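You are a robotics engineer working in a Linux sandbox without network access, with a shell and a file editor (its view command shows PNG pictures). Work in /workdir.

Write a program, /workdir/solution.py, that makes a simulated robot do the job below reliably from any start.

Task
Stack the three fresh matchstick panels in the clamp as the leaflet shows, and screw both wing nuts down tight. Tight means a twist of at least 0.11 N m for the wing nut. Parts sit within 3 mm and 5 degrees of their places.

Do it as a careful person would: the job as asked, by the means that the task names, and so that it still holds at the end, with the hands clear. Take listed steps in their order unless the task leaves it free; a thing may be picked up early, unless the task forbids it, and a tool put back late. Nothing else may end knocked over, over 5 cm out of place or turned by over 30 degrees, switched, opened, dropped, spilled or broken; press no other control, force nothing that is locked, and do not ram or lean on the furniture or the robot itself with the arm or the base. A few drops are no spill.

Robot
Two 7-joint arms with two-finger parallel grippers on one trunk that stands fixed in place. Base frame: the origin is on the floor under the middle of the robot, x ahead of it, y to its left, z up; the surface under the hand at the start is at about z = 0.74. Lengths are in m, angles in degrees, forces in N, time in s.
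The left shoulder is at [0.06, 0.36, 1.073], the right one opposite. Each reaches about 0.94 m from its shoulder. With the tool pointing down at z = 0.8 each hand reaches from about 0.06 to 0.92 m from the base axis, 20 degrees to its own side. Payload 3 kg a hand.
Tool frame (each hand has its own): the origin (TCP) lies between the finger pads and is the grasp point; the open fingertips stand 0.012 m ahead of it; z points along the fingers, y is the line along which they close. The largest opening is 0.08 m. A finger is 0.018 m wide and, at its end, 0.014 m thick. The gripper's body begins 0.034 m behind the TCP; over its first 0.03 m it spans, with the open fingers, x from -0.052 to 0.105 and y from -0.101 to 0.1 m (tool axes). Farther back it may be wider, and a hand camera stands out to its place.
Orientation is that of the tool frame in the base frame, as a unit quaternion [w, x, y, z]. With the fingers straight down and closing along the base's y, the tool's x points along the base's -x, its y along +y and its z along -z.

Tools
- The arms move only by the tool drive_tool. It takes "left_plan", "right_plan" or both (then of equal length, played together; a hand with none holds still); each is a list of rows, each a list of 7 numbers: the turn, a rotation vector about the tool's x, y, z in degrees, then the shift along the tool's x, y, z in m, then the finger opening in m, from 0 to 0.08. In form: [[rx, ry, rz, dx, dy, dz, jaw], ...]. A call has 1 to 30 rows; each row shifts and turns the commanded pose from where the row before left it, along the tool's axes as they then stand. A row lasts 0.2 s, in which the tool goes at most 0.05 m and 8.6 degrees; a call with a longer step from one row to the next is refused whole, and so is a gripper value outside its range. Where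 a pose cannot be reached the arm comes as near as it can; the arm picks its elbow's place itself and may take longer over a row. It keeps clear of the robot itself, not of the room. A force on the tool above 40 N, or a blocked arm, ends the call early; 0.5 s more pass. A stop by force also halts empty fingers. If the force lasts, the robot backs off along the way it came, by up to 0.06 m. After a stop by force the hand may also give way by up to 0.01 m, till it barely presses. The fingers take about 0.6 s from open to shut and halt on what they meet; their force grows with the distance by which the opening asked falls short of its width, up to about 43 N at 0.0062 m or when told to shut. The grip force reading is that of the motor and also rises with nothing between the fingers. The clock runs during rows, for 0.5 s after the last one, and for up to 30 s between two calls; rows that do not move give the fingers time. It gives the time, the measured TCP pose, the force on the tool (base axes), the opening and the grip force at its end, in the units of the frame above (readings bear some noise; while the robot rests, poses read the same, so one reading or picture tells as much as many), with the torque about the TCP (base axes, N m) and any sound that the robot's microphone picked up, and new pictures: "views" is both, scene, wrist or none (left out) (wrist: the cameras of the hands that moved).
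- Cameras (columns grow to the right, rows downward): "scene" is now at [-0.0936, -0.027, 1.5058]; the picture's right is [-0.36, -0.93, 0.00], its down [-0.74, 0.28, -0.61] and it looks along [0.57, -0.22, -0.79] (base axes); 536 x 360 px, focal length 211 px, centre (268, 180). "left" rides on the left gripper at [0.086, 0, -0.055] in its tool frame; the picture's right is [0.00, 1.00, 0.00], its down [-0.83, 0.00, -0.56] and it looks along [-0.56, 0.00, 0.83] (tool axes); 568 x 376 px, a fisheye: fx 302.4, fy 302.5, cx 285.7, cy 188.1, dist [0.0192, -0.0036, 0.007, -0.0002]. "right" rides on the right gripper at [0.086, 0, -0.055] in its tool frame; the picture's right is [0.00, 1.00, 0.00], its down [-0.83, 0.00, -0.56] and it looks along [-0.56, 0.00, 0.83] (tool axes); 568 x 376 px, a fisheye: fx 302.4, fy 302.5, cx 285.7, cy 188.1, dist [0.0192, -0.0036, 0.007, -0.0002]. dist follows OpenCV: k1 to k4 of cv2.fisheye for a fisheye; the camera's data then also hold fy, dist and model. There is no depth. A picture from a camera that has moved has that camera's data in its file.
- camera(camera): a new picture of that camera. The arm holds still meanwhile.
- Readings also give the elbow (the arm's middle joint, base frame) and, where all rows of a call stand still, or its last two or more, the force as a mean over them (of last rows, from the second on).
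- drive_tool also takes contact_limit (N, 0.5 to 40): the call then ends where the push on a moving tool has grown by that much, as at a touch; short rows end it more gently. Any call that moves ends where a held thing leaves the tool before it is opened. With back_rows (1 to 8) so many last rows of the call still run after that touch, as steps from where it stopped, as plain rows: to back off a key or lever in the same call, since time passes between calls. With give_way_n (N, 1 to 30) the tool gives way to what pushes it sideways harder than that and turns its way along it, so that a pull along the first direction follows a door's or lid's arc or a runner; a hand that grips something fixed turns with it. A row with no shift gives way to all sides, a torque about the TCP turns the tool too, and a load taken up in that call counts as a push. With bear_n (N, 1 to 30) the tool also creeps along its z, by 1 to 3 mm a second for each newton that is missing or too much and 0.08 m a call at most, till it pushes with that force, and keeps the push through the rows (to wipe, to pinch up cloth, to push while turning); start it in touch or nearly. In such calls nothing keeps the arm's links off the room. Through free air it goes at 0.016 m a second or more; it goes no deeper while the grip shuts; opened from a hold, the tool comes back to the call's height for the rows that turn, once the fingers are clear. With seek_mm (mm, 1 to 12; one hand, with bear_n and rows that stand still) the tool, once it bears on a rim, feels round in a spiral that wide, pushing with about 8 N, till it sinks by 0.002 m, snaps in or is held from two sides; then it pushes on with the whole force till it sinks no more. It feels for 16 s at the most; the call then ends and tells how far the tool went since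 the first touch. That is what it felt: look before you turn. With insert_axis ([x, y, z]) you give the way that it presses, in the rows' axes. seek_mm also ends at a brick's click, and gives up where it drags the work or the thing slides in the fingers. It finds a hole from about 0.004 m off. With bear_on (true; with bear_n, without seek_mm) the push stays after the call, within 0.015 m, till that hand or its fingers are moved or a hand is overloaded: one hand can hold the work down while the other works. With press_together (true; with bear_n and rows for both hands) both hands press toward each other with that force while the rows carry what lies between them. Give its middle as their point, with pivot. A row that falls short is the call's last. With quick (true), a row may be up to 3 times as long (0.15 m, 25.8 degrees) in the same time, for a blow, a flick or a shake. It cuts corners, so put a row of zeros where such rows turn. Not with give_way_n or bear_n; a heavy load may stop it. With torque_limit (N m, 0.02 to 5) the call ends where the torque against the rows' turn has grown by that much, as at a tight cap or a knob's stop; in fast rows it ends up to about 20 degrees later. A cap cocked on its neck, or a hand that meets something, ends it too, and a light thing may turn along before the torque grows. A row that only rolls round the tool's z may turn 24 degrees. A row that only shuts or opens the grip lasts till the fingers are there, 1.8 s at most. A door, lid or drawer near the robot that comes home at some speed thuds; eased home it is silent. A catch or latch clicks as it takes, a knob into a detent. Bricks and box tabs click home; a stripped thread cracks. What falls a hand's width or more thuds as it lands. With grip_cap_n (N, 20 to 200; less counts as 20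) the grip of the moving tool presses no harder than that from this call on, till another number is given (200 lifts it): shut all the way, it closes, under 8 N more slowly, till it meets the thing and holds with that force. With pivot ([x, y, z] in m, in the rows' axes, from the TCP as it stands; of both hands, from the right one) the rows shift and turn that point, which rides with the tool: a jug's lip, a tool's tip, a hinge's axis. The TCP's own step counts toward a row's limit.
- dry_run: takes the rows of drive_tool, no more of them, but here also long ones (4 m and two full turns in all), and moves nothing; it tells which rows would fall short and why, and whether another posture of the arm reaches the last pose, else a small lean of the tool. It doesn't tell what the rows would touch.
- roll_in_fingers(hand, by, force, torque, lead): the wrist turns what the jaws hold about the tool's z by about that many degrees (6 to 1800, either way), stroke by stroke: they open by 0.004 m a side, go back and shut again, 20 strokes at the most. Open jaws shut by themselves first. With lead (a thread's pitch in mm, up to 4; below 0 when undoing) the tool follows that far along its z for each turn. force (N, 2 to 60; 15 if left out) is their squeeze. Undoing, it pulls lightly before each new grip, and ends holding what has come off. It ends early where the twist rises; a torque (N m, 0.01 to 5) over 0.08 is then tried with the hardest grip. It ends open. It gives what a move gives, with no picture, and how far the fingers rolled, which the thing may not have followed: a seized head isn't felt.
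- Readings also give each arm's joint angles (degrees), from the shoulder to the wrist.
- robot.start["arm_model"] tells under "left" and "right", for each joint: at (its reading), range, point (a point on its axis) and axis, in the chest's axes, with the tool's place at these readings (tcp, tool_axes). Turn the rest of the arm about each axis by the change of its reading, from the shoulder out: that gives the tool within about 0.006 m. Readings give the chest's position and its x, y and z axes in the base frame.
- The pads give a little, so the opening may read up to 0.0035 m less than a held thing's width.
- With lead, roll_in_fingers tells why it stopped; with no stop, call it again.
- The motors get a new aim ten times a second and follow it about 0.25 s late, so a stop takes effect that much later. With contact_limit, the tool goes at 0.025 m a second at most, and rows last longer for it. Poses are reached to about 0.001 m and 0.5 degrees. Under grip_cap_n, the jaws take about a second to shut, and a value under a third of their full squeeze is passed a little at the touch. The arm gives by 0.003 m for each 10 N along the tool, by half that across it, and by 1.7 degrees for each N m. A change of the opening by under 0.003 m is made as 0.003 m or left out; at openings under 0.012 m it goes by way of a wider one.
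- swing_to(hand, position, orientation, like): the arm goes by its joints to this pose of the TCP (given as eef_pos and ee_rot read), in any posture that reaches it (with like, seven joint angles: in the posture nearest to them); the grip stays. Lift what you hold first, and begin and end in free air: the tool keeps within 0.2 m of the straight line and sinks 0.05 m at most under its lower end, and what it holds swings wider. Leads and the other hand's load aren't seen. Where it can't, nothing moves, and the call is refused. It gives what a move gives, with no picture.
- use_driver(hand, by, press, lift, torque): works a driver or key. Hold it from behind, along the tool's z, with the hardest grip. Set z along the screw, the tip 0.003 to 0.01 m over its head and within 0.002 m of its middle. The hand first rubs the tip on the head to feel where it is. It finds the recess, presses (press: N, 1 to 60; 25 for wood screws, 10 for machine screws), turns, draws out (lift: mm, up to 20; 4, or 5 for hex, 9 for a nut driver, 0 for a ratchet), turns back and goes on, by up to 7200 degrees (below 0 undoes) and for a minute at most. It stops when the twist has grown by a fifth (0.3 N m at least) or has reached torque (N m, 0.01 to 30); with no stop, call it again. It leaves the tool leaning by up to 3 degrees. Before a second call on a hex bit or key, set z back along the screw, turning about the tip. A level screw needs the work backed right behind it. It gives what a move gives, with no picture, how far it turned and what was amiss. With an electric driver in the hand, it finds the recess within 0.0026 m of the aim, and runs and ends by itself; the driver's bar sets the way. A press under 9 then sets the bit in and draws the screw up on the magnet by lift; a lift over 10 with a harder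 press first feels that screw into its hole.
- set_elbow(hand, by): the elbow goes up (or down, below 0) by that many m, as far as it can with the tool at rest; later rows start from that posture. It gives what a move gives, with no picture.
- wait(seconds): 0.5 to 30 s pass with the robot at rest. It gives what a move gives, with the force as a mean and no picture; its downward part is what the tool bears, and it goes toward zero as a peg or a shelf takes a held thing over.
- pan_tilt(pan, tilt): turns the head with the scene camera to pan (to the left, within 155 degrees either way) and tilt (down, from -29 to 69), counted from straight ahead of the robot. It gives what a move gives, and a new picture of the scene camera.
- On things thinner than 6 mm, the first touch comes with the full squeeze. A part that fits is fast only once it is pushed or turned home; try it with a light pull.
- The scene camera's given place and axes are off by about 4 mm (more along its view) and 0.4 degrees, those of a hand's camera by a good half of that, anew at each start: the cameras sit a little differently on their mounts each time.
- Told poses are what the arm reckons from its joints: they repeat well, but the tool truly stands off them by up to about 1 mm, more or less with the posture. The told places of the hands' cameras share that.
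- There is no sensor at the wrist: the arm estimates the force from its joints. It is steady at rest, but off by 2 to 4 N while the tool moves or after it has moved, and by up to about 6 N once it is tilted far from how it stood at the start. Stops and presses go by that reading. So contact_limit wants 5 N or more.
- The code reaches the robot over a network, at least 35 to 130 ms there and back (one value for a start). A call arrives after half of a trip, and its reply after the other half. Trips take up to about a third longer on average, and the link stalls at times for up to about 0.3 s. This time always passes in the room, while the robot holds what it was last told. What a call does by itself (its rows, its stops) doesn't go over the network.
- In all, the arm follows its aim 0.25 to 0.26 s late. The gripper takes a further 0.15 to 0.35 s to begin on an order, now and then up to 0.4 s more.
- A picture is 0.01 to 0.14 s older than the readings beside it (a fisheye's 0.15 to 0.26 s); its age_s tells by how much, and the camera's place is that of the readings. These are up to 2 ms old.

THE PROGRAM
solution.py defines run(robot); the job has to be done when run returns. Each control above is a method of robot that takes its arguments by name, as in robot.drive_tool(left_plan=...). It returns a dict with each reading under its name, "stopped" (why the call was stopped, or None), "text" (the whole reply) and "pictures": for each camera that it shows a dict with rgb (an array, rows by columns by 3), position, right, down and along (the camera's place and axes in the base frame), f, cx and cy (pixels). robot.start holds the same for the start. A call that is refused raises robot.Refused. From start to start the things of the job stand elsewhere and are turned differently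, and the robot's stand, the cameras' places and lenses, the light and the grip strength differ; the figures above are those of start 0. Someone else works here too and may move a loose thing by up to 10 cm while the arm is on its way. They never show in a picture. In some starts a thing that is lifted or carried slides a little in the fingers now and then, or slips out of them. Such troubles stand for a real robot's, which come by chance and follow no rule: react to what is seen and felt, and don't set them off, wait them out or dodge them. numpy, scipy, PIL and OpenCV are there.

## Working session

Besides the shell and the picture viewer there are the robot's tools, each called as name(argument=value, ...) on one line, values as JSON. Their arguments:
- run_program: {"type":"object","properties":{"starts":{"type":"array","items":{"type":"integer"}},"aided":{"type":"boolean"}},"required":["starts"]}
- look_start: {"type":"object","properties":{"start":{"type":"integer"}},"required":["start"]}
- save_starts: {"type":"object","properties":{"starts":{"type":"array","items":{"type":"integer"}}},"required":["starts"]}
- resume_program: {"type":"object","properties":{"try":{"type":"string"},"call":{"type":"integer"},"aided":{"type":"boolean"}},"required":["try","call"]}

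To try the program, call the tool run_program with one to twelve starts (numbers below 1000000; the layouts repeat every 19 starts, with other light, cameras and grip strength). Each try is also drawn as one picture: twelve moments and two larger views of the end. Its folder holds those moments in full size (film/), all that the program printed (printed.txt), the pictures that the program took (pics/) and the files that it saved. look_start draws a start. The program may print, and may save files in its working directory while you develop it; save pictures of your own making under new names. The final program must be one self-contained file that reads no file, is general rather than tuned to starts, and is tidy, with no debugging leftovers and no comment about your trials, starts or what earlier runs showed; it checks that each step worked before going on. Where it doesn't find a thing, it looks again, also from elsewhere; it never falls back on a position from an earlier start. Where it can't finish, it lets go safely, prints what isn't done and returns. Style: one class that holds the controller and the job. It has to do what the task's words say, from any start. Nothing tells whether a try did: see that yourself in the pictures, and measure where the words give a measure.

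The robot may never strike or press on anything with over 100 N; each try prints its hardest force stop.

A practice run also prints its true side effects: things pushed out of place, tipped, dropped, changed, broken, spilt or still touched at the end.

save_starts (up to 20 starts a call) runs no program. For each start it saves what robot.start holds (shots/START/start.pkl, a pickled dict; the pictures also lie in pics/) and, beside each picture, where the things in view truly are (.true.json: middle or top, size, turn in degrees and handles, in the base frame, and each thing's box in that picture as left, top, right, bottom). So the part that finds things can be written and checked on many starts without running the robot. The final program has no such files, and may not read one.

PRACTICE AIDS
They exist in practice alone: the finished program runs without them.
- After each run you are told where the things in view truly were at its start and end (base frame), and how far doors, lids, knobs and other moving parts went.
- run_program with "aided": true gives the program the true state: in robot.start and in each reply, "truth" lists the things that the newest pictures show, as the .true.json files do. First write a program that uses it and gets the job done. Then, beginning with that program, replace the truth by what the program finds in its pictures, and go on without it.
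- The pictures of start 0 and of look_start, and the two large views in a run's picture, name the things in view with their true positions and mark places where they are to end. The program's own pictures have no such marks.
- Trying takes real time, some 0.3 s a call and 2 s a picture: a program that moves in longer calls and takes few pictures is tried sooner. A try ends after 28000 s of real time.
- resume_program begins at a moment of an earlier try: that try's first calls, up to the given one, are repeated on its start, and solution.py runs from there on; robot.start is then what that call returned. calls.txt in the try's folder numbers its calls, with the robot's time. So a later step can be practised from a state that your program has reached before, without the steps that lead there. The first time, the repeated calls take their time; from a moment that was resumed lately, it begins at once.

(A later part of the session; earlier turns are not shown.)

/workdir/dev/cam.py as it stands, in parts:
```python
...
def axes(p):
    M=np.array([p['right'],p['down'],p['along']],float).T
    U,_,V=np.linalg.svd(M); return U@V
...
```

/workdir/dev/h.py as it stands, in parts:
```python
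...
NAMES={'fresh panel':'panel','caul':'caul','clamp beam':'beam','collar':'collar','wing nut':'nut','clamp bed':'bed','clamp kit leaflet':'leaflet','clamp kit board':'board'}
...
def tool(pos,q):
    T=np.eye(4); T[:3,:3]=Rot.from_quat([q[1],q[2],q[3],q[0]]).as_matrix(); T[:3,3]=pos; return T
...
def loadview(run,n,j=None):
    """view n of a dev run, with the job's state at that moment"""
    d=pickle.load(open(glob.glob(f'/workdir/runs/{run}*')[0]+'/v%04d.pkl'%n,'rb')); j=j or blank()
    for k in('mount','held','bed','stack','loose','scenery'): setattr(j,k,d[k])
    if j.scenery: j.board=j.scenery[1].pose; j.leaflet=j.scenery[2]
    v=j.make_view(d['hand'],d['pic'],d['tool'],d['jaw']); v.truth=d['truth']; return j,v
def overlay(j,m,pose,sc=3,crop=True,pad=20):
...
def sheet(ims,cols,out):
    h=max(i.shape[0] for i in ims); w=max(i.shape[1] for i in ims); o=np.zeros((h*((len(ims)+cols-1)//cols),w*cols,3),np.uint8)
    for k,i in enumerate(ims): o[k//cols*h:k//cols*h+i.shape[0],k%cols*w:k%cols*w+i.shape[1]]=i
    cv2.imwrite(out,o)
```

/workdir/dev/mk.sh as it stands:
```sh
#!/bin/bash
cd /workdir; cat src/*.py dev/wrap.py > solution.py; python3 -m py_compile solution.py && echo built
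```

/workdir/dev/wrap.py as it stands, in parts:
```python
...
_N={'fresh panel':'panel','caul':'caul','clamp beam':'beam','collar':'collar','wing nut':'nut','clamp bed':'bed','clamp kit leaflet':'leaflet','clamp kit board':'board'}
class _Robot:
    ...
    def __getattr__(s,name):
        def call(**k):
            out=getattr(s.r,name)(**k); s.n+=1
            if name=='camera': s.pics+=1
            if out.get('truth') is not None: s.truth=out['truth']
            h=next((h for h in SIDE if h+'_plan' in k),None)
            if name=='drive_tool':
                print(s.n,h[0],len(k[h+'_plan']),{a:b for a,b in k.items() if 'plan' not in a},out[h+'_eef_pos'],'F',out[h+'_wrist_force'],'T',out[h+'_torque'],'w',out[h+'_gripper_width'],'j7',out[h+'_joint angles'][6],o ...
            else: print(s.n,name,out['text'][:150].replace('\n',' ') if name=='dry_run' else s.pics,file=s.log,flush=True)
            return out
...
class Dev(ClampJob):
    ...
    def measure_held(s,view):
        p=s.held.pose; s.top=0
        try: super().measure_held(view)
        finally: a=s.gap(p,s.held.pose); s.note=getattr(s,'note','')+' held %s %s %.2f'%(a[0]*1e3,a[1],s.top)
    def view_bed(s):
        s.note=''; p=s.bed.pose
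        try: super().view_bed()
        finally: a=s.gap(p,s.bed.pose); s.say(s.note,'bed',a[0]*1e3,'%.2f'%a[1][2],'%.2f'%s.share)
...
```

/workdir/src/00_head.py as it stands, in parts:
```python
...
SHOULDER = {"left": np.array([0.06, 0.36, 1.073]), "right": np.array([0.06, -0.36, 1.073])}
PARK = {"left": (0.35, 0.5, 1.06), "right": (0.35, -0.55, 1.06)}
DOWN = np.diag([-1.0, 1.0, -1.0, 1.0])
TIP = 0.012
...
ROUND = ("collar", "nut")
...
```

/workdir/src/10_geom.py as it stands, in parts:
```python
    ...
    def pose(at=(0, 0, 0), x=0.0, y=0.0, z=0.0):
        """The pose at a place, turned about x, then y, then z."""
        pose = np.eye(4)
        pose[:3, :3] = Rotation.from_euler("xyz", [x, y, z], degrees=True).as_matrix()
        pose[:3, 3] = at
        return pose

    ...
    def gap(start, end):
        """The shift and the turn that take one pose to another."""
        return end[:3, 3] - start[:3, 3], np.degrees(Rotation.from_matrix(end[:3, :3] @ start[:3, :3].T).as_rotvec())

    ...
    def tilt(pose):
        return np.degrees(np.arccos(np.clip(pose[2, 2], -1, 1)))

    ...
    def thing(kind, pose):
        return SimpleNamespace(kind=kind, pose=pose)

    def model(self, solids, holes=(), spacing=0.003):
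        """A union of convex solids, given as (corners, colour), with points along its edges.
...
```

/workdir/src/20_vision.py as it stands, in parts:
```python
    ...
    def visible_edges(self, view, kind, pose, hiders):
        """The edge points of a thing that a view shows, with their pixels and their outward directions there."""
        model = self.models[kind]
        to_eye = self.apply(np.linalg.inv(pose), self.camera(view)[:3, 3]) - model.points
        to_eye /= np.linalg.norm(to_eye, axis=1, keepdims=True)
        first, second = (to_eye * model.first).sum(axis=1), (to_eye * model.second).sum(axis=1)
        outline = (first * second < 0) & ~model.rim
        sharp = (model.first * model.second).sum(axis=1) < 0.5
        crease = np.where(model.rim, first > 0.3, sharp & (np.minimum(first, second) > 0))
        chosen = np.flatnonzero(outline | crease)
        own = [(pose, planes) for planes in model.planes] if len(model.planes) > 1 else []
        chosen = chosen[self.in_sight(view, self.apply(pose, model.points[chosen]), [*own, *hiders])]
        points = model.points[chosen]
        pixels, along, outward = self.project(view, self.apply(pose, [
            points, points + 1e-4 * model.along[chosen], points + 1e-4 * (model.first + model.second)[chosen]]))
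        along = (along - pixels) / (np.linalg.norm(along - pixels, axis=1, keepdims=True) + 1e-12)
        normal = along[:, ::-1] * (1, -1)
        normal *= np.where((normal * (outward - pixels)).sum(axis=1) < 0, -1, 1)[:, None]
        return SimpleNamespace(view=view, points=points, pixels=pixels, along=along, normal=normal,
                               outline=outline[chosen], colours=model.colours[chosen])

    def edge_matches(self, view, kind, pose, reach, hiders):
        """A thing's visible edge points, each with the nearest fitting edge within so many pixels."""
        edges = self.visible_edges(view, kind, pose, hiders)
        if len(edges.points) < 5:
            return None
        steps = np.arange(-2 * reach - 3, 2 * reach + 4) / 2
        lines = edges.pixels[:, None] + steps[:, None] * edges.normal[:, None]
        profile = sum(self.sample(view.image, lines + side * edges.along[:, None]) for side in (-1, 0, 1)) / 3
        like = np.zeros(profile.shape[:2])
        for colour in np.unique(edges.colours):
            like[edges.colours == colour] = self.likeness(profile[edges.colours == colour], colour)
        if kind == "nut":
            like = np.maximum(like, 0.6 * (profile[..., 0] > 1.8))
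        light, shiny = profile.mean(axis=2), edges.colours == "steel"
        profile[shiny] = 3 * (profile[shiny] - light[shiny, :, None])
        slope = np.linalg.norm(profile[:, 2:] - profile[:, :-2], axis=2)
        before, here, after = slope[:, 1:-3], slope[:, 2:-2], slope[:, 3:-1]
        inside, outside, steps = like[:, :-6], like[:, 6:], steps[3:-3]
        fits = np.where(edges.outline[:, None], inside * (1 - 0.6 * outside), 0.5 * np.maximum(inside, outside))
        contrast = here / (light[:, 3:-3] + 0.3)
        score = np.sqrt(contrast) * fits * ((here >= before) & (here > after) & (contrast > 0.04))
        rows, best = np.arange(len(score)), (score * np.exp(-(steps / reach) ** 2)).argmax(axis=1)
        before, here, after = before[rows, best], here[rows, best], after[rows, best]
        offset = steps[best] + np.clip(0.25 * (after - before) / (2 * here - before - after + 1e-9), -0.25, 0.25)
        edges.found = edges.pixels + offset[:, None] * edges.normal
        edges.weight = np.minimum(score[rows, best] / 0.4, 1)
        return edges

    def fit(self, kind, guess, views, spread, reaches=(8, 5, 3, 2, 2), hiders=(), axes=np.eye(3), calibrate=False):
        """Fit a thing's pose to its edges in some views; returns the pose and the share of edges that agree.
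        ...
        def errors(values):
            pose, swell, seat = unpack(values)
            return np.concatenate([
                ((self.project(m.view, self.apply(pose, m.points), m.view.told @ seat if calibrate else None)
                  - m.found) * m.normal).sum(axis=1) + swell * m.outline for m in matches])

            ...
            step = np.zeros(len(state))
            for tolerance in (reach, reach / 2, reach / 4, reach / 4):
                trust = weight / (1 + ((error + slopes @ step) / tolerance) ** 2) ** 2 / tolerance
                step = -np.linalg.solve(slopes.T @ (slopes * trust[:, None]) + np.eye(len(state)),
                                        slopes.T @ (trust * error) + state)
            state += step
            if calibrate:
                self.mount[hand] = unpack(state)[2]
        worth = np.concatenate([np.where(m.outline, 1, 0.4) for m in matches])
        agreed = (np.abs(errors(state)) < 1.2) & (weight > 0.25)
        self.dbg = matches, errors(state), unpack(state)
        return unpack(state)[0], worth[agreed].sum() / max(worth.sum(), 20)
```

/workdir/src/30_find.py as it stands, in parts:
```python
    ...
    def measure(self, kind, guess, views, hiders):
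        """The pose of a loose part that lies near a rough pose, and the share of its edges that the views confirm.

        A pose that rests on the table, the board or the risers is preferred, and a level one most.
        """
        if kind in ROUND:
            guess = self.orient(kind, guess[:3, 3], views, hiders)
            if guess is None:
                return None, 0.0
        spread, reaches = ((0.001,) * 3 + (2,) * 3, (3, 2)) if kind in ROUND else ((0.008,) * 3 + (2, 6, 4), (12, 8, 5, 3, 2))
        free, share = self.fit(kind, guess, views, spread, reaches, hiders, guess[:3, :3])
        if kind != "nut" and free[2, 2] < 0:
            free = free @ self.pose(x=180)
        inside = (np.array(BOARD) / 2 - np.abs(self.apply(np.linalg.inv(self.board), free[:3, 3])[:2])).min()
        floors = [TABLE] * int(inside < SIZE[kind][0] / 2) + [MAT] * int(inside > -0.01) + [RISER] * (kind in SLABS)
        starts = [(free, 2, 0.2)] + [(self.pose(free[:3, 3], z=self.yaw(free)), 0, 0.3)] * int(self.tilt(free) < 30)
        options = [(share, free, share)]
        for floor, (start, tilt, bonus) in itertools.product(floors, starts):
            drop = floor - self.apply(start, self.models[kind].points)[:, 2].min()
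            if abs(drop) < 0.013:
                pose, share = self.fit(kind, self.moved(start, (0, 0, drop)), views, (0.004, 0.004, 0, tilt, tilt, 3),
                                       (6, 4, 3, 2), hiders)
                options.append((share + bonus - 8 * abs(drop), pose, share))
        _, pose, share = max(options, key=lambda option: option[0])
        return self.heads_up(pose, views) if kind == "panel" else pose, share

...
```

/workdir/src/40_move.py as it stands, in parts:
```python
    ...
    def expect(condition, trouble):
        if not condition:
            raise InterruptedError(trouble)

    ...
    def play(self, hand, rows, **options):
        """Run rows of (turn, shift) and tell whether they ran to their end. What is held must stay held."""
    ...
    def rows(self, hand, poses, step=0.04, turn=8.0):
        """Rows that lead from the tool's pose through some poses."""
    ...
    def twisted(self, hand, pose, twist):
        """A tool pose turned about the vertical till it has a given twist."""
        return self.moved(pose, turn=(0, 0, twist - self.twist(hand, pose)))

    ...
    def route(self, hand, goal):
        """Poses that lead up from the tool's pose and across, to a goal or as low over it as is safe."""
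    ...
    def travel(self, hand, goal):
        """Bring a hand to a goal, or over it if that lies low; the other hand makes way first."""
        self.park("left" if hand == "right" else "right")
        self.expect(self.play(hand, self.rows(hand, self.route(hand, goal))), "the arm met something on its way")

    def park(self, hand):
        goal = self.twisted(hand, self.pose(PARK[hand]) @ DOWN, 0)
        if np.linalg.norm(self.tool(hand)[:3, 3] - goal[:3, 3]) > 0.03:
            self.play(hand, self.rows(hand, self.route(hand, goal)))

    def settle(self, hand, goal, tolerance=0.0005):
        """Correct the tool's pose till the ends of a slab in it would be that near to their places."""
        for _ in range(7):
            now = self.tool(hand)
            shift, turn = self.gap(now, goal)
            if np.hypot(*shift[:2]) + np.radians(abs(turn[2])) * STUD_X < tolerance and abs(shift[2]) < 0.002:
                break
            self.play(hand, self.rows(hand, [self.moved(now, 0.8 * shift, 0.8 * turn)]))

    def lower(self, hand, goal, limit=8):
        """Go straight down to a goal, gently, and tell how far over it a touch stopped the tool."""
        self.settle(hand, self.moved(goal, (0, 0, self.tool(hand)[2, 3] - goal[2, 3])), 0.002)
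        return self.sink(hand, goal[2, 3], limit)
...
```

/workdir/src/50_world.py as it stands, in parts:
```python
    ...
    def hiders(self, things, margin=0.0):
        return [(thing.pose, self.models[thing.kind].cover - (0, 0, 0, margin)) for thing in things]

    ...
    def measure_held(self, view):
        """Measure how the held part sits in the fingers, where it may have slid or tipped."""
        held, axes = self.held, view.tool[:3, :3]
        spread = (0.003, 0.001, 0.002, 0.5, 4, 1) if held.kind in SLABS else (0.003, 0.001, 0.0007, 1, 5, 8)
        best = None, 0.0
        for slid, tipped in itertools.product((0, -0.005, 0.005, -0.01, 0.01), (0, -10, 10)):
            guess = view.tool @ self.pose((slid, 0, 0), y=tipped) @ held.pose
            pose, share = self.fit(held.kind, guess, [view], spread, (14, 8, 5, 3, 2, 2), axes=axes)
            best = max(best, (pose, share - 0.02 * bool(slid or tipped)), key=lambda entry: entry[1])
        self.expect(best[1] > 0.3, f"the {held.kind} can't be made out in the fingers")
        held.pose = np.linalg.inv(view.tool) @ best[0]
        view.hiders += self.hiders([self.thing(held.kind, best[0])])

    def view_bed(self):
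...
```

```bash
cd /workdir/dev && cat > t16.py <<'E'
from h import *
j,a=loadview('023',160); _,b=loadview('023',162,j)
t=[t for t in j.loose if t.kind=='panel'][0]
hid=j.hiders([o for o in [j.bed,*j.stack,*j.loose] if o is not t])
f0=j.fit; ims=[]
def f(*a,**k):
    r=f0(*a,**k); print(a[1][:3,3]*1e3,'->',r[0][:3,3]*1e3,j.tilt(r[0]),r[1])
    for m in j.dbg[0]: ims.append(overlay(j,m,r[0],sc=420))
    return r
j.fit=f
j.measure('panel',t.pose,[a,b],hid)
sheet(ims[:2]+ims[-4:],2,'a.png')
E
python3 t16.py
```

```text
[474.52  65.13 765.75] -> [475.68  64.79 764.31] 1.598458821900213 0.7647849462365591
[475.68  64.79 756.53] -> [477.11  64.01 756.53] 6.611438770246413 0.6526822558459422
[475.68  64.79 755.75] -> [476.56  64.56 755.75] 8.537736462515939e-07 0.7829301075268816
[475.68  64.79 766.53] -> [474.88  64.25 766.53] 1.9531428795904986 0.6841397849462366
[475.68  64.79 765.75] -> [474.89  64.71 765.75] 8.537736462515939e-07 0.6686827956989246
```

View /workdir/dev/a.png

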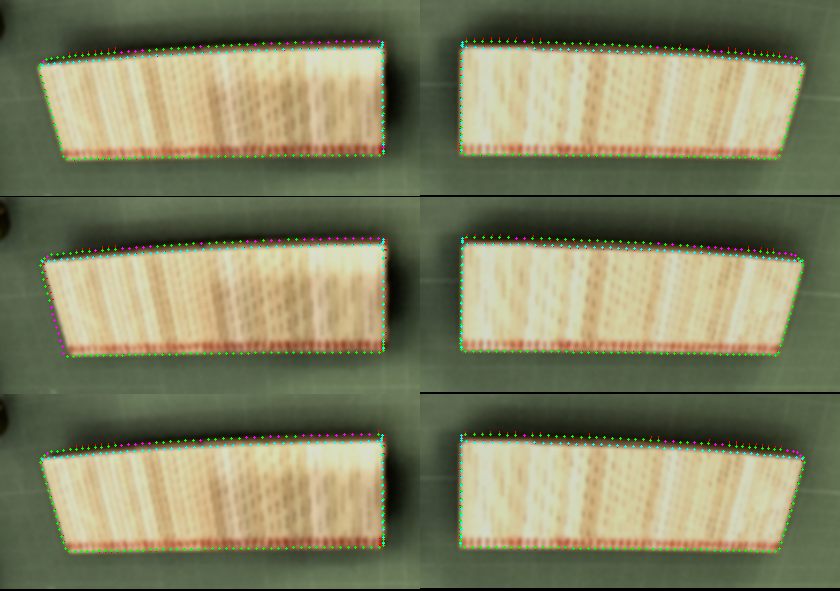

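```bash
cd /workdir && cat > dev/ed.py <<'E'
def sub(f,a,b,n=1):
    f='/workdir/'+f; s=open(f).read(); assert s.count(a)>=1,(f,a); open(f,'w').write(s.replace(a,b) if n==0 else s.replace(a,b,n))
E
cd dev && python3 - <<'E'
from ed import sub
sub('src/30_find.py','share + bonus - 8 * abs(drop)','share + bonus - 0.2 * (drop / 0.008) ** 2')
sub('src/20_vision.py','''        inside, outside, steps = like[:, :-6], like[:, 6:], steps[3:-3]
        fits = np.where(edges.outline[:, None], inside * (1 - 0.6 * outside), 0.5 * np.maximum(inside, outside))
        contrast = here / (light[:, 3:-3] + 0.3)
''','''        inside, outside, steps = like[:, :len(steps) - 12], like[:, 6:-6], steps[3:-9]
        clean = 1 - 0.6 * np.maximum(outside, like[:, 12:] * (kind == "panel"))
        fits = np.where(edges.outline[:, None], inside * clean, 0.5 * np.maximum(inside, outside))
        contrast = here / (light[:, 3:-9] + 0.3)
''')
sub('src/20_vision.py','steps = np.arange(-2 * reach - 3, 2 * reach + 4) / 2','steps = np.arange(-2 * reach - 3, 2 * reach + 10) / 2')
sub('src/20_vision.py','slope[:, 1:-3], slope[:, 2:-2], slope[:, 3:-1]','slope[:, 1:-9], slope[:, 2:-8], slope[:, 3:-7]')
sub('src/20_vision.py','''        edges.weight = np.minimum(score[rows, best] / 0.4, 1)
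''','''        edges.weight = np.minimum(score[rows, best] / 0.4, 1)
        edges.clean = np.where(edges.outline & (kind == "panel"), clean[rows, best], 1)
''')
sub('src/20_vision.py','''        agreed = (np.abs(errors(state)) < 1.2) & (weight > 0.25)
''','''        agreed = (np.abs(errors(state)) < 1.2) * (weight > 0.25) * np.concatenate([m.clean for m in matches])
''')
sub('src/20_vision.py','worth[agreed].sum() /','worth @ agreed /')
sub('src/50_world.py','itertools.product((0, -0.005, 0.005, -0.01, 0.01), (0, -10, 10))','itertools.product((0, -0.005, 0.005, -0.01, 0.01), (0, -12, 12, -25, 25))')
E
cat > t17.py <<'E'
from h import *
# held fits against truth
run=sys.argv[1]
for f in sorted(glob.glob(f'/workdir/runs/{run}*/v*.pkl')):
    n=int(f[-8:-4]); j,v=loadview(run,n)
    if not j.held: continue
    T=[t for t in v.truth if NAMES.get(t['name'])==j.held.kind and t['centre'][2]>0.85]
    if not T: print(n,'no truth'); continue
    t=T[0]; res=[]; f0=j.fit
    def ff(*a,**k):
        r=f0(*a,**k); res.append(r); return r
    j.fit=ff; t0=time.time()
    if len(sys.argv)>2:
        c=np.linalg.inv(v.tool)@np.r_[t['centre'],1]; j.held.pose[:3,3]=c[:3]+(float(sys.argv[2])/1e3,0,0)
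    try: j.measure_held(v)
    except InterruptedError as e: print(e)
    P=v.tool@j.held.pose; e=(P[:3,3]-t['centre'])@v.tool[:3,:3]*1e3
    best=max(r[1] for r in res); other=[(r[1],(r[0][:3,3]-P[:3,3])@v.tool[:3,0]*1e3) for r in res if np.linalg.norm((r[0]-P)[:3,3])>0.002]
    print(n,j.held.kind,'err',e,'tilt %.1f/%s'%(j.tilt(P),t['tilt']),'best %.2f'%best,'other %.2f at %.1f'%max(other,default=(0,0)),'%.1fs'%(time.time()-t0))
E
python3 t17.py 023
```

```text
60 panel err [-0.22  0.51  0.85] tilt 0.3/0 best 0.69 other 0.63 at -2.4 0.3s
62 panel err [-1.06  0.35  0.42] tilt 0.4/0 best 0.60 other 0.51 at -4.0 0.2s
84 caul err [ 0.86 -0.75  0.15] tilt 0.4/1 best 0.95 other 0.69 at 3.0 0.3s
86 caul err [ 0.51 -0.6   0.71] tilt 0.3/0 best 0.94 other 0.84 at 12.9 0.3s
113 panel err [-1.18  1.01 -0.05] tilt 1.1/0 best 0.65 other 0.60 at -5.8 0.2s
115 panel err [-0.97  1.01  0.71] tilt 0.5/0 best 0.72 other 0.67 at -6.1 0.2s
142 caul err [ 0.39 -0.2   0.18] tilt 0.4/0 best 0.93 other 0.80 at 12.9 0.3s
144 caul err [ 0.32 -0.33  0.87] tilt 0.4/0 best 0.93 other 0.80 at 12.9 0.2s
171 panel err [-4.57 -1.14  5.66] tilt 1.2/1 best 0.41 other 0.40 at -1.6 0.2s
173 panel err [-9.58  0.64  1.44] tilt 0.1/0 best 0.57 other 0.47 at 8.3 0.2s
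184 panel err [-1.68  0.44  0.86] tilt 10.9/11 best 0.54 other 0.48 at -7.2 0.2s
186 panel err [-2.    0.7   0.15] tilt 9.6/11 best 0.42 other 0.34 at -3.4 0.2s
237 panel err [-1.17  0.14  1.21] tilt 16.9/17 best 0.49 other 0.42 at -7.7 0.2s
239 panel err [-0.64  1.07  1.35] tilt 16.3/16 best 0.51 other 0.39 at 5.5 0.2s
328 panel err [0.39 0.03 0.13] tilt 0.1/0 best 0.69 other 0.60 at -4.7 0.2s
330 panel err [ 1.   -0.28 -1.18] tilt 1.0/0 best 0.89 other 0.78 at -14.0 0.2s
338 panel err [ 0.69 -0.49  0.25] tilt 23.0/23 best 0.73 other 0.60 at -4.3 0.2s
340 panel err [ 0.21 -0.55  0.29] tilt 22.8/23 best 0.71 other 0.53 at -10.9 0.2s
392 panel err [-5.44 -0.31  2.83] tilt 14.1/13 best 0.63 other 0.54 at -5.4 0.2s
394 panel err [ -4.44  -1.46 -23.3 ] tilt 30.0/13 best 0.39 other 0.35 at -2.3 0.2s
429 panel err [ 0.58 -0.39 -0.72] tilt 0.7/0 best 0.74 other 0.58 at -6.9 0.2s
431 panel err [ 0.74 -0.41 -0.91] tilt 0.5/0 best 0.86 other 0.78 at -6.1 0.2s
450 beam err [ 0.52 -0.25  0.63] tilt 0.3/0 best 0.90 other 0.74 at 11.4 0.3s
452 beam err [ 1.1   0.22 -0.03] tilt 0.7/0 best 0.88 other 0.74 at 11.1 0.3s
471 collar err [0.77 0.15 0.45] tilt 0.3/0 best 0.65 other 0.51 at 2.3 0.2s
473 collar err [ 0.58 -0.91  0.5 ] tilt 2.1/1 best 0.58 other 0.47 at 3.7 0.2s
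492 collar err [2.07 0.12 0.01] tilt 2.9/0 best 0.61 other 0.41 at -13.9 0.2s
494 collar err [ 0.39 -0.83  0.41] tilt 0.3/0 best 0.75 other 0.44 at -5.8 0.2s
513 nut err [ 0.24  0.93 -0.29] tilt 1.2/0 best 0.80 other 0.35 at 6.2 0.3s
515 nut err [0.26 1.24 0.31] tilt 1.6/0 best 0.76 other 0.38 at 5.1 0.3s
```

```bash
cd /workdir/dev && cat > t18.py <<'E'
from h import *
run=sys.argv[1]; ims=[]
for n in map(int,sys.argv[2:]):
    j,v=loadview(run,n); res=[]; f0=j.fit
    def ff(*a,**k):
        r=f0(*a,**k); res.append((r[1],r[0],j.dbg[0][0] if r[1] else None)); return r
    j.fit=ff
    try: j.measure_held(v)
    except InterruptedError as e: print(e)
    s,p,m=max(res,key=lambda r:r[0]); im=overlay(j,m,p,sc=1.15,crop=False); cv2.putText(im,'%d %.2f'%(n,s),(5,20),0,.7,(0,255,255),2); ims.append(im)
sheet(ims,2,'a.png')
E
python3 t18.py 023 60 62 113 173 186 392
```

```text
(no output)
```

View /workdir/dev/a.png

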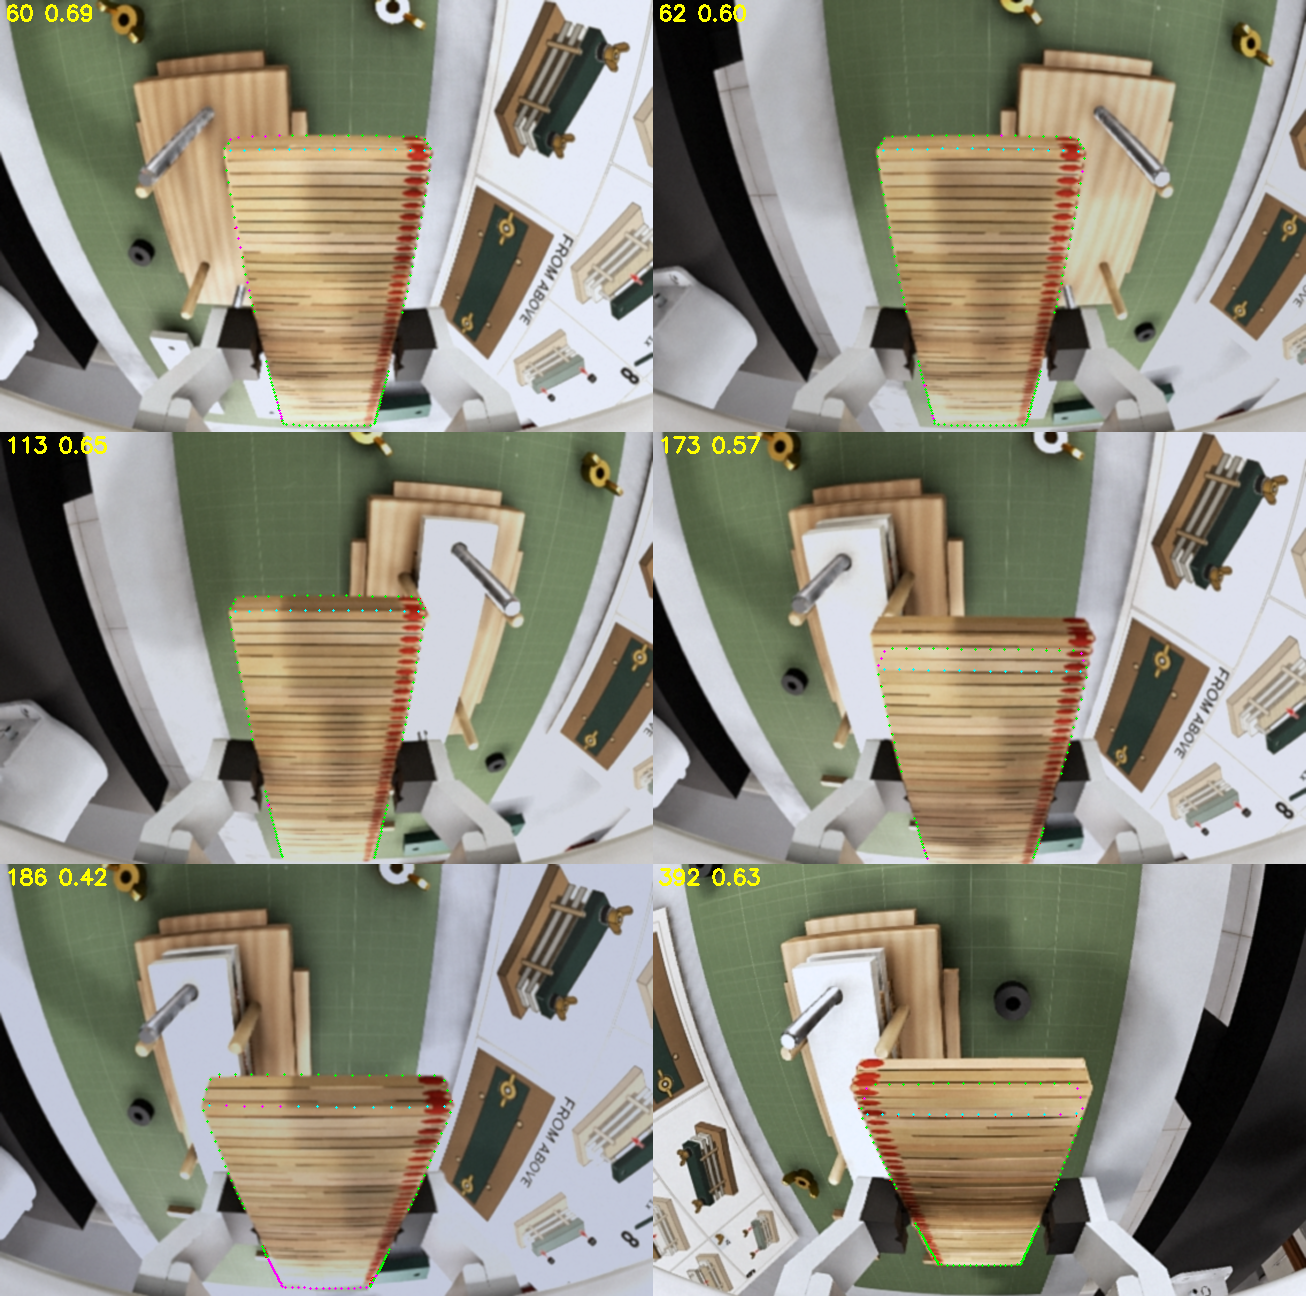

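```bash
cd /workdir/dev && python3 - <<'E'
from ed import sub
sub('src/20_vision.py','''        along = (along - pixels) / (np.linalg.norm(along - pixels, axis=1, keepdims=True) + 1e-12)
''','''        length = np.linalg.norm(along - pixels, axis=1) + 1e-12
        along = (along - pixels) / length[:, None]
''')
sub('src/20_vision.py','''                               outline=outline[chosen], colours=model.colours[chosen])''','''                               length=length, outline=outline[chosen], colours=model.colours[chosen])''')
sub('src/20_vision.py','''        worth = np.concatenate([np.where(m.outline, 1, 0.4) for m in matches])
''','''        worth = np.concatenate([np.where(m.outline, 1, 0.4) * m.length / m.length.mean() for m in matches])
''')
sub('src/50_world.py','''        best = None, 0.0
        for slid, tipped in itertools.product((0, -0.005, 0.005, -0.01, 0.01), (0, -12, 12, -25, 25)):
            guess = view.tool @ self.pose((slid, 0, 0), y=tipped) @ held.pose
            pose, share = self.fit(held.kind, guess, [view], spread, (14, 8, 5, 3, 2, 2), axes=axes)
            best = max(best, (pose, share - 0.02 * bool(slid or tipped)), key=lambda entry: entry[1])
        self.expect(best[1] > 0.3, f"the {held.kind} can't be made out in the fingers")
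        held.pose = np.linalg.inv(view.tool) @ best[0]
        view.hiders += self.hiders([self.thing(held.kind, best[0])])
''','''        tips = [self.pose((0, 0, z), y=y) for y in (0, -12, 12, -25, 25) for z in (0, -0.005, 0.005)]
        slides = [self.pose((x, 0, 0), y=0) for x in np.arange(-0.0175, 0.02, 0.005)]
        best, most = view.tool @ held.pose, 0.0
        for moves in (tips, slides, tips[:3]):
            now = np.linalg.inv(view.tool) @ best
            lean = self.pose(y=np.degrees(np.arctan2(now[0, 2], now[2, 2]))) @ DOWN
            for move in moves:
                guess = view.tool @ lean @ move @ np.linalg.inv(lean) @ now
                pose, share = self.fit(held.kind, guess, [view], spread, (14, 8, 5, 3, 2, 2), axes=axes)
                if share > most + 0.03:
                    best, most = pose, share
        self.expect(most > 0.3, f"the {held.kind} can't be made out in the fingers")
        held.pose = np.linalg.inv(view.tool) @ best
        view.hiders += self.hiders([self.thing(held.kind, best)])
''')
E
python3 t17.py 023
```

```text
60 panel err [-0.22  0.51  0.85] tilt 0.3/0 best 0.68 other 0.61 at -2.4 0.2s
62 panel err [-1.06  0.35  0.42] tilt 0.4/0 best 0.59 other 0.52 at -2.4 0.2s
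84 caul err [ 0.86 -0.75  0.15] tilt 0.4/1 best 0.92 other 0.70 at 12.9 0.3s
86 caul err [ 0.51 -0.6   0.71] tilt 0.3/0 best 0.90 other 0.71 at 12.9 0.2s
113 panel err [-1.18  1.01 -0.05] tilt 1.1/0 best 0.69 other 0.60 at -2.6 0.2s
115 panel err [-0.97  1.01  0.71] tilt 0.5/0 best 0.78 other 0.65 at -2.7 0.2s
142 caul err [ 0.39 -0.2   0.18] tilt 0.4/0 best 0.89 other 0.67 at 12.9 0.3s
144 caul err [ 0.32 -0.33  0.87] tilt 0.4/0 best 0.92 other 0.69 at 12.9 0.3s
171 panel err [-1.45  1.03  0.08] tilt 1.2/1 best 0.69 other 0.59 at -7.6 0.2s
173 panel err [-1.57  0.68  1.06] tilt 0.7/0 best 0.73 other 0.56 at -18.2 0.2s
184 panel err [-1.65  0.45  0.84] tilt 10.9/11 best 0.65 other 0.53 at -2.6 0.2s
186 panel err [-2.    0.7   0.15] tilt 9.6/11 best 0.60 other 0.47 at -11.4 0.2s
237 panel err [-1.17  0.25  0.93] tilt 16.7/17 best 0.60 other 0.46 at 1.9 0.2s
239 panel err [-0.64  1.07  1.35] tilt 16.3/16 best 0.64 other 0.45 at -14.2 0.3s
328 panel err [0.39 0.03 0.13] tilt 0.1/0 best 0.70 other 0.62 at -17.0 0.2s
330 panel err [ 0.89 -0.28 -0.97] tilt 0.8/0 best 0.82 other 0.75 at -2.6 0.2s
338 panel err [ 0.67 -0.42  0.26] tilt 23.0/23 best 0.69 other 0.52 at -10.5 0.2s
340 panel err [ 0.22 -0.53  0.25] tilt 22.8/23 best 0.72 other 0.48 at -10.8 0.2s
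392 panel err [ 0.82 -0.61  0.82] tilt 13.3/13 best 0.69 other 0.53 at -6.2 0.2s
394 panel err [-2.37 -0.17  0.92] tilt 13.5/13 best 0.67 other 0.55 at 3.9 0.2s
429 panel err [ 0.58 -0.39 -0.72] tilt 0.7/0 best 0.80 other 0.60 at -17.2 0.2s
431 panel err [ 0.74 -0.41 -0.91] tilt 0.5/0 best 0.84 other 0.70 at -17.2 0.2s
450 beam err [ 0.52 -0.25  0.63] tilt 0.3/0 best 0.91 other 0.62 at 20.6 0.3s
452 beam err [ 1.1   0.23 -0.14] tilt 0.6/0 best 0.91 other 0.67 at 11.5 0.3s
471 collar err [0.77 0.15 0.45] tilt 0.3/0 best 0.67 other 0.60 at -5.4 0.2s
473 collar err [ 0.58 -0.91  0.5 ] tilt 2.1/1 best 0.61 other 0.56 at -4.0 0.2s
492 collar err [-1.8   0.08  3.08] tilt 2.2/0 best 0.68 other 0.61 at -4.7 0.2s
494 collar err [ 0.39 -0.83  0.41] tilt 0.3/0 best 0.77 other 0.66 at -4.1 0.2s
513 nut err [ 0.24  0.93 -0.29] tilt 1.2/0 best 0.80 other 0.69 at -4.1 0.3s
515 nut err [0.26 1.24 0.31] tilt 1.6/0 best 0.78 other 0.69 at -4.6 0.3s
```

```bash
cd /workdir/dev && python3 - <<'E'
from ed import sub
sub('src/20_vision.py','''        clean = 1 - 0.6 * np.maximum(outside, like[:, 12:] * (kind == "panel"))
''','''        clean = 1 - (0.85 * np.maximum(outside, like[:, 12:]) if kind == "panel" else 0.6 * outside)
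''')
sub('src/50_world.py','''                if share > most + 0.03:
''','''                share -= 15 * abs((pose - view.tool @ held.pose)[:3, 3] @ axes[:, 2])
                if share > most + 0.02:
''')
sub('src/50_world.py','most > 0.3','most > 0.25')
E
python3 t17.py 023 | grep -v "caul\|beam"
```

```text
60 panel err [-0.18  0.56  0.69] tilt 0.2/0 best 0.57 other 0.46 at -2.0 0.3s
62 panel err [-1.08  0.32  0.46] tilt 0.4/0 best 0.40 other 0.35 at -2.1 0.2s
113 panel err [-1.15  1.02 -0.14] tilt 1.1/0 best 0.54 other 0.45 at -2.7 0.2s
115 panel err [-0.94  1.1   0.7 ] tilt 0.5/0 best 0.72 other 0.58 at -2.7 0.2s
171 panel err [-1.4   1.05  0.12] tilt 1.1/1 best 0.55 other 0.39 at -5.8 0.2s
173 panel err [-1.49  0.71  1.13] tilt 0.6/0 best 0.60 other 0.48 at -2.8 0.2s
184 panel err [-1.68  0.44  0.88] tilt 10.9/11 best 0.47 other 0.35 at 4.1 0.2s
186 panel err [-2.22  0.21 -0.49] tilt 8.7/11 best 0.51 other 0.33 at -5.8 0.2s
237 panel err [-1.19  0.16  1.27] tilt 16.9/17 best 0.44 other 0.32 at 1.9 0.2s
239 panel err [-0.63  1.05  1.33] tilt 16.3/16 best 0.47 other 0.25 at 3.4 0.2s
328 panel err [ 0.45 -0.27 -0.99] tilt 1.3/0 best 0.66 other 0.51 at -1.9 0.2s
330 panel err [ 0.91 -0.28 -0.98] tilt 0.9/0 best 0.79 other 0.64 at -2.6 0.2s
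338 panel err [-21.22  -0.38  -7.35] tilt 7.0/23 best 0.37 other 0.37 at 12.4 0.2s
the panel can't be made out in the fingers
340 panel err [-23.28  -0.77 -11.27] tilt 6.6/23 best 0.26 other 0.26 at 0.3 0.2s
392 panel err [ 2.4  -0.7   0.13] tilt 13.3/13 best 0.49 other 0.46 at -8.4 0.2s
394 panel err [ -4.34  -0.91 -20.57] tilt 14.6/13 best 0.37 other 0.37 at 2.1 0.2s
429 panel err [ 0.6  -0.45 -0.93] tilt 0.9/0 best 0.69 other 0.51 at -2.5 0.2s
431 panel err [ 0.73 -0.41 -0.89] tilt 0.5/0 best 0.75 other 0.61 at -5.5 0.2s
471 collar err [0.77 0.15 0.45] tilt 0.3/0 best 0.67 other 0.60 at -5.4 0.2s
473 collar err [ 0.58 -0.91  0.5 ] tilt 2.1/1 best 0.61 other 0.56 at -4.0 0.2s
492 collar err [1.23 0.07 0.25] tilt 0.5/0 best 0.62 other 0.62 at -3.5 0.2s
494 collar err [ 0.39 -0.83  0.41] tilt 0.3/0 best 0.77 other 0.66 at -4.1 0.2s
513 nut err [ 0.24  0.93 -0.29] tilt 1.2/0 best 0.80 other 0.69 at -4.1 0.3s
515 nut err [0.26 1.24 0.31] tilt 1.6/0 best 0.78 other 0.69 at -4.6 0.3s
```

```bash
cd /workdir/dev && python3 - <<'E'
from ed import sub
sub('src/20_vision.py','0.85 * np.maximum','0.7 * np.maximum')
sub('src/50_world.py','share -= 15 * abs((pose - view.tool @ held.pose)[:3, 3] @ axes[:, 2])','share -= 20 * abs((pose - view.tool @ held.pose)[:3, 3] @ axes[:, 2]) * (held.kind in ROUND)')
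sub('src/00_head.py','''PARK = {"left": (0.35, 0.5, 1.06), "right": (0.35, -0.55, 1.06)}
''','''PARK = {"left": (0.38, 0.58, 1.06), "right": (0.38, -0.58, 1.06)}
PARK_JOINTS = [-35, -30, 0, 149, 0, 60, -45]
''')
sub('src/40_move.py','''        self.expect(self.play(hand, self.rows(hand, self.route(hand, goal))), "the arm met something on its way")

    def park(self, hand):
        goal = self.twisted(hand, self.pose(PARK[hand]) @ DOWN, 0)
        if np.linalg.norm(self.tool(hand)[:3, 3] - goal[:3, 3]) > 0.03:
            self.play(hand, self.rows(hand, self.route(hand, goal)))
''','''        self.expect(self.play(hand, self.rows(hand, self.route(hand, goal))), "the arm met something on its way")
        self.raise_elbow(hand)

    def raise_elbow(self, hand):
        """Bring an elbow that has come to lean sideways back over the line from the shoulder to the hand."""
        x, y, _ = self.tool(hand)[:3, 3] - SHOULDER[hand]
        for _ in range(4):
            if abs((self.state[hand + "_elbow"] - SHOULDER[hand]) @ (-y, x, 0)) > 0.08 * np.hypot(x, y):
                self.state = self.robot.set_elbow(hand=hand, by=0.2)

    def park(self, hand):
        """Bring a hand out of the way, with its arm in a plain posture."""
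        goal = self.twisted(hand, self.pose(PARK[hand]) @ DOWN, 0)
        if np.linalg.norm(self.tool(hand)[:3, 3] - goal[:3, 3]) > 0.03:
            if self.play(hand, self.rows(hand, self.route(hand, goal))):
                x, y, z, w = Rotation.from_matrix(goal[:3, :3]).as_quat()
                self.state = self.robot.swing_to(hand=hand, position=list(PARK[hand]), orientation=[w, x, y, z],
                                                 like=PARK_JOINTS)
''')
sub('dev/wrap.py',"""'j7',out[h+'_joint angles'][6]""","""'j',np.round(out[h+'_joint angles']).astype(int)[[0,1,2,6]]""")
sub('dev/wrap.py',"""            else: print(s.n,name,""","""            elif name in('swing_to','set_elbow'): print(s.n,name,k['hand'],out[k['hand']+'_joint angles'],out[k['hand']+'_elbow'],out['clock'],out['stopped'],file=s.log,flush=True)
            else: print(s.n,name,""")
sub('dev/wrap.py',"""        finally: a=s.gap(p,s.held.pose); s.note=getattr(s,'note','')+' held %s %s %.2f'%(a[0]*1e3,a[1],s.top)""",
"""        finally:
            a=s.gap(p,s.held.pose); s.note=getattr(s,'note','')+' held %s %s %.2f'%(a[0]*1e3,np.round(a[1]).astype(int),s.top)
            T=[t for t in s.robot.truth if _N.get(t['name'])==s.held.kind and t['centre'][2]>0.85]
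            if T: s.note+=' e%s'%(((view.tool@s.held.pose)[:3,3]-T[0]['centre'])@view.tool[:3,:3]*1e3)""")
E
python3 t17.py 023 | grep panel; ./mk.sh
```

```text
60 panel err [-0.24  0.53  0.86] tilt 0.3/0 best 0.64 other 0.51 at -2.4 0.2s
62 panel err [-1.06  0.34  0.43] tilt 0.4/0 best 0.51 other 0.45 at -2.4 0.2s
113 panel err [-1.16  1.02 -0.1 ] tilt 1.1/0 best 0.63 other 0.50 at -2.7 0.2s
115 panel err [-0.97  1.03  0.67] tilt 0.5/0 best 0.75 other 0.59 at -2.7 0.2s
171 panel err [-1.41  1.04  0.1 ] tilt 1.1/1 best 0.64 other 0.47 at -10.8 0.2s
173 panel err [-1.52  0.69  1.11] tilt 0.6/0 best 0.69 other 0.52 at -2.8 0.2s
184 panel err [-1.72  0.41  0.92] tilt 10.9/11 best 0.56 other 0.47 at -2.6 0.2s
186 panel err [-1.9   0.97  0.65] tilt 10.2/11 best 0.57 other 0.41 at -2.8 0.2s
237 panel err [-1.19  0.15  1.22] tilt 16.9/17 best 0.54 other 0.42 at 1.9 0.2s
239 panel err [-0.65  1.07  1.37] tilt 16.3/16 best 0.57 other 0.35 at -14.3 0.2s
328 panel err [ 0.58 -0.01 -0.35] tilt 0.4/0 best 0.73 other 0.58 at -17.2 0.2s
330 panel err [ 0.89 -0.28 -0.97] tilt 0.9/0 best 0.81 other 0.71 at -2.6 0.2s
338 panel err [-6.83  2.23 -1.73] tilt 14.8/23 best 0.45 other 0.42 at -1.7 0.2s
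340 panel err [ 0.27 -0.57  0.24] tilt 22.8/23 best 0.67 other 0.41 at 3.1 0.2s
392 panel err [ 0.91 -0.59  0.7 ] tilt 13.3/13 best 0.65 other 0.53 at 4.2 0.2s
394 panel err [ -6.31  -0.54 -16.79] tilt 13.7/13 best 0.40 other 0.40 at 5.2 0.2s
429 panel err [ 0.6  -0.39 -0.75] tilt 0.7/0 best 0.77 other 0.54 at -17.2 0.2s
431 panel err [ 0.73 -0.41 -0.89] tilt 0.5/0 best 0.82 other 0.65 at -17.2 0.2s
built
```

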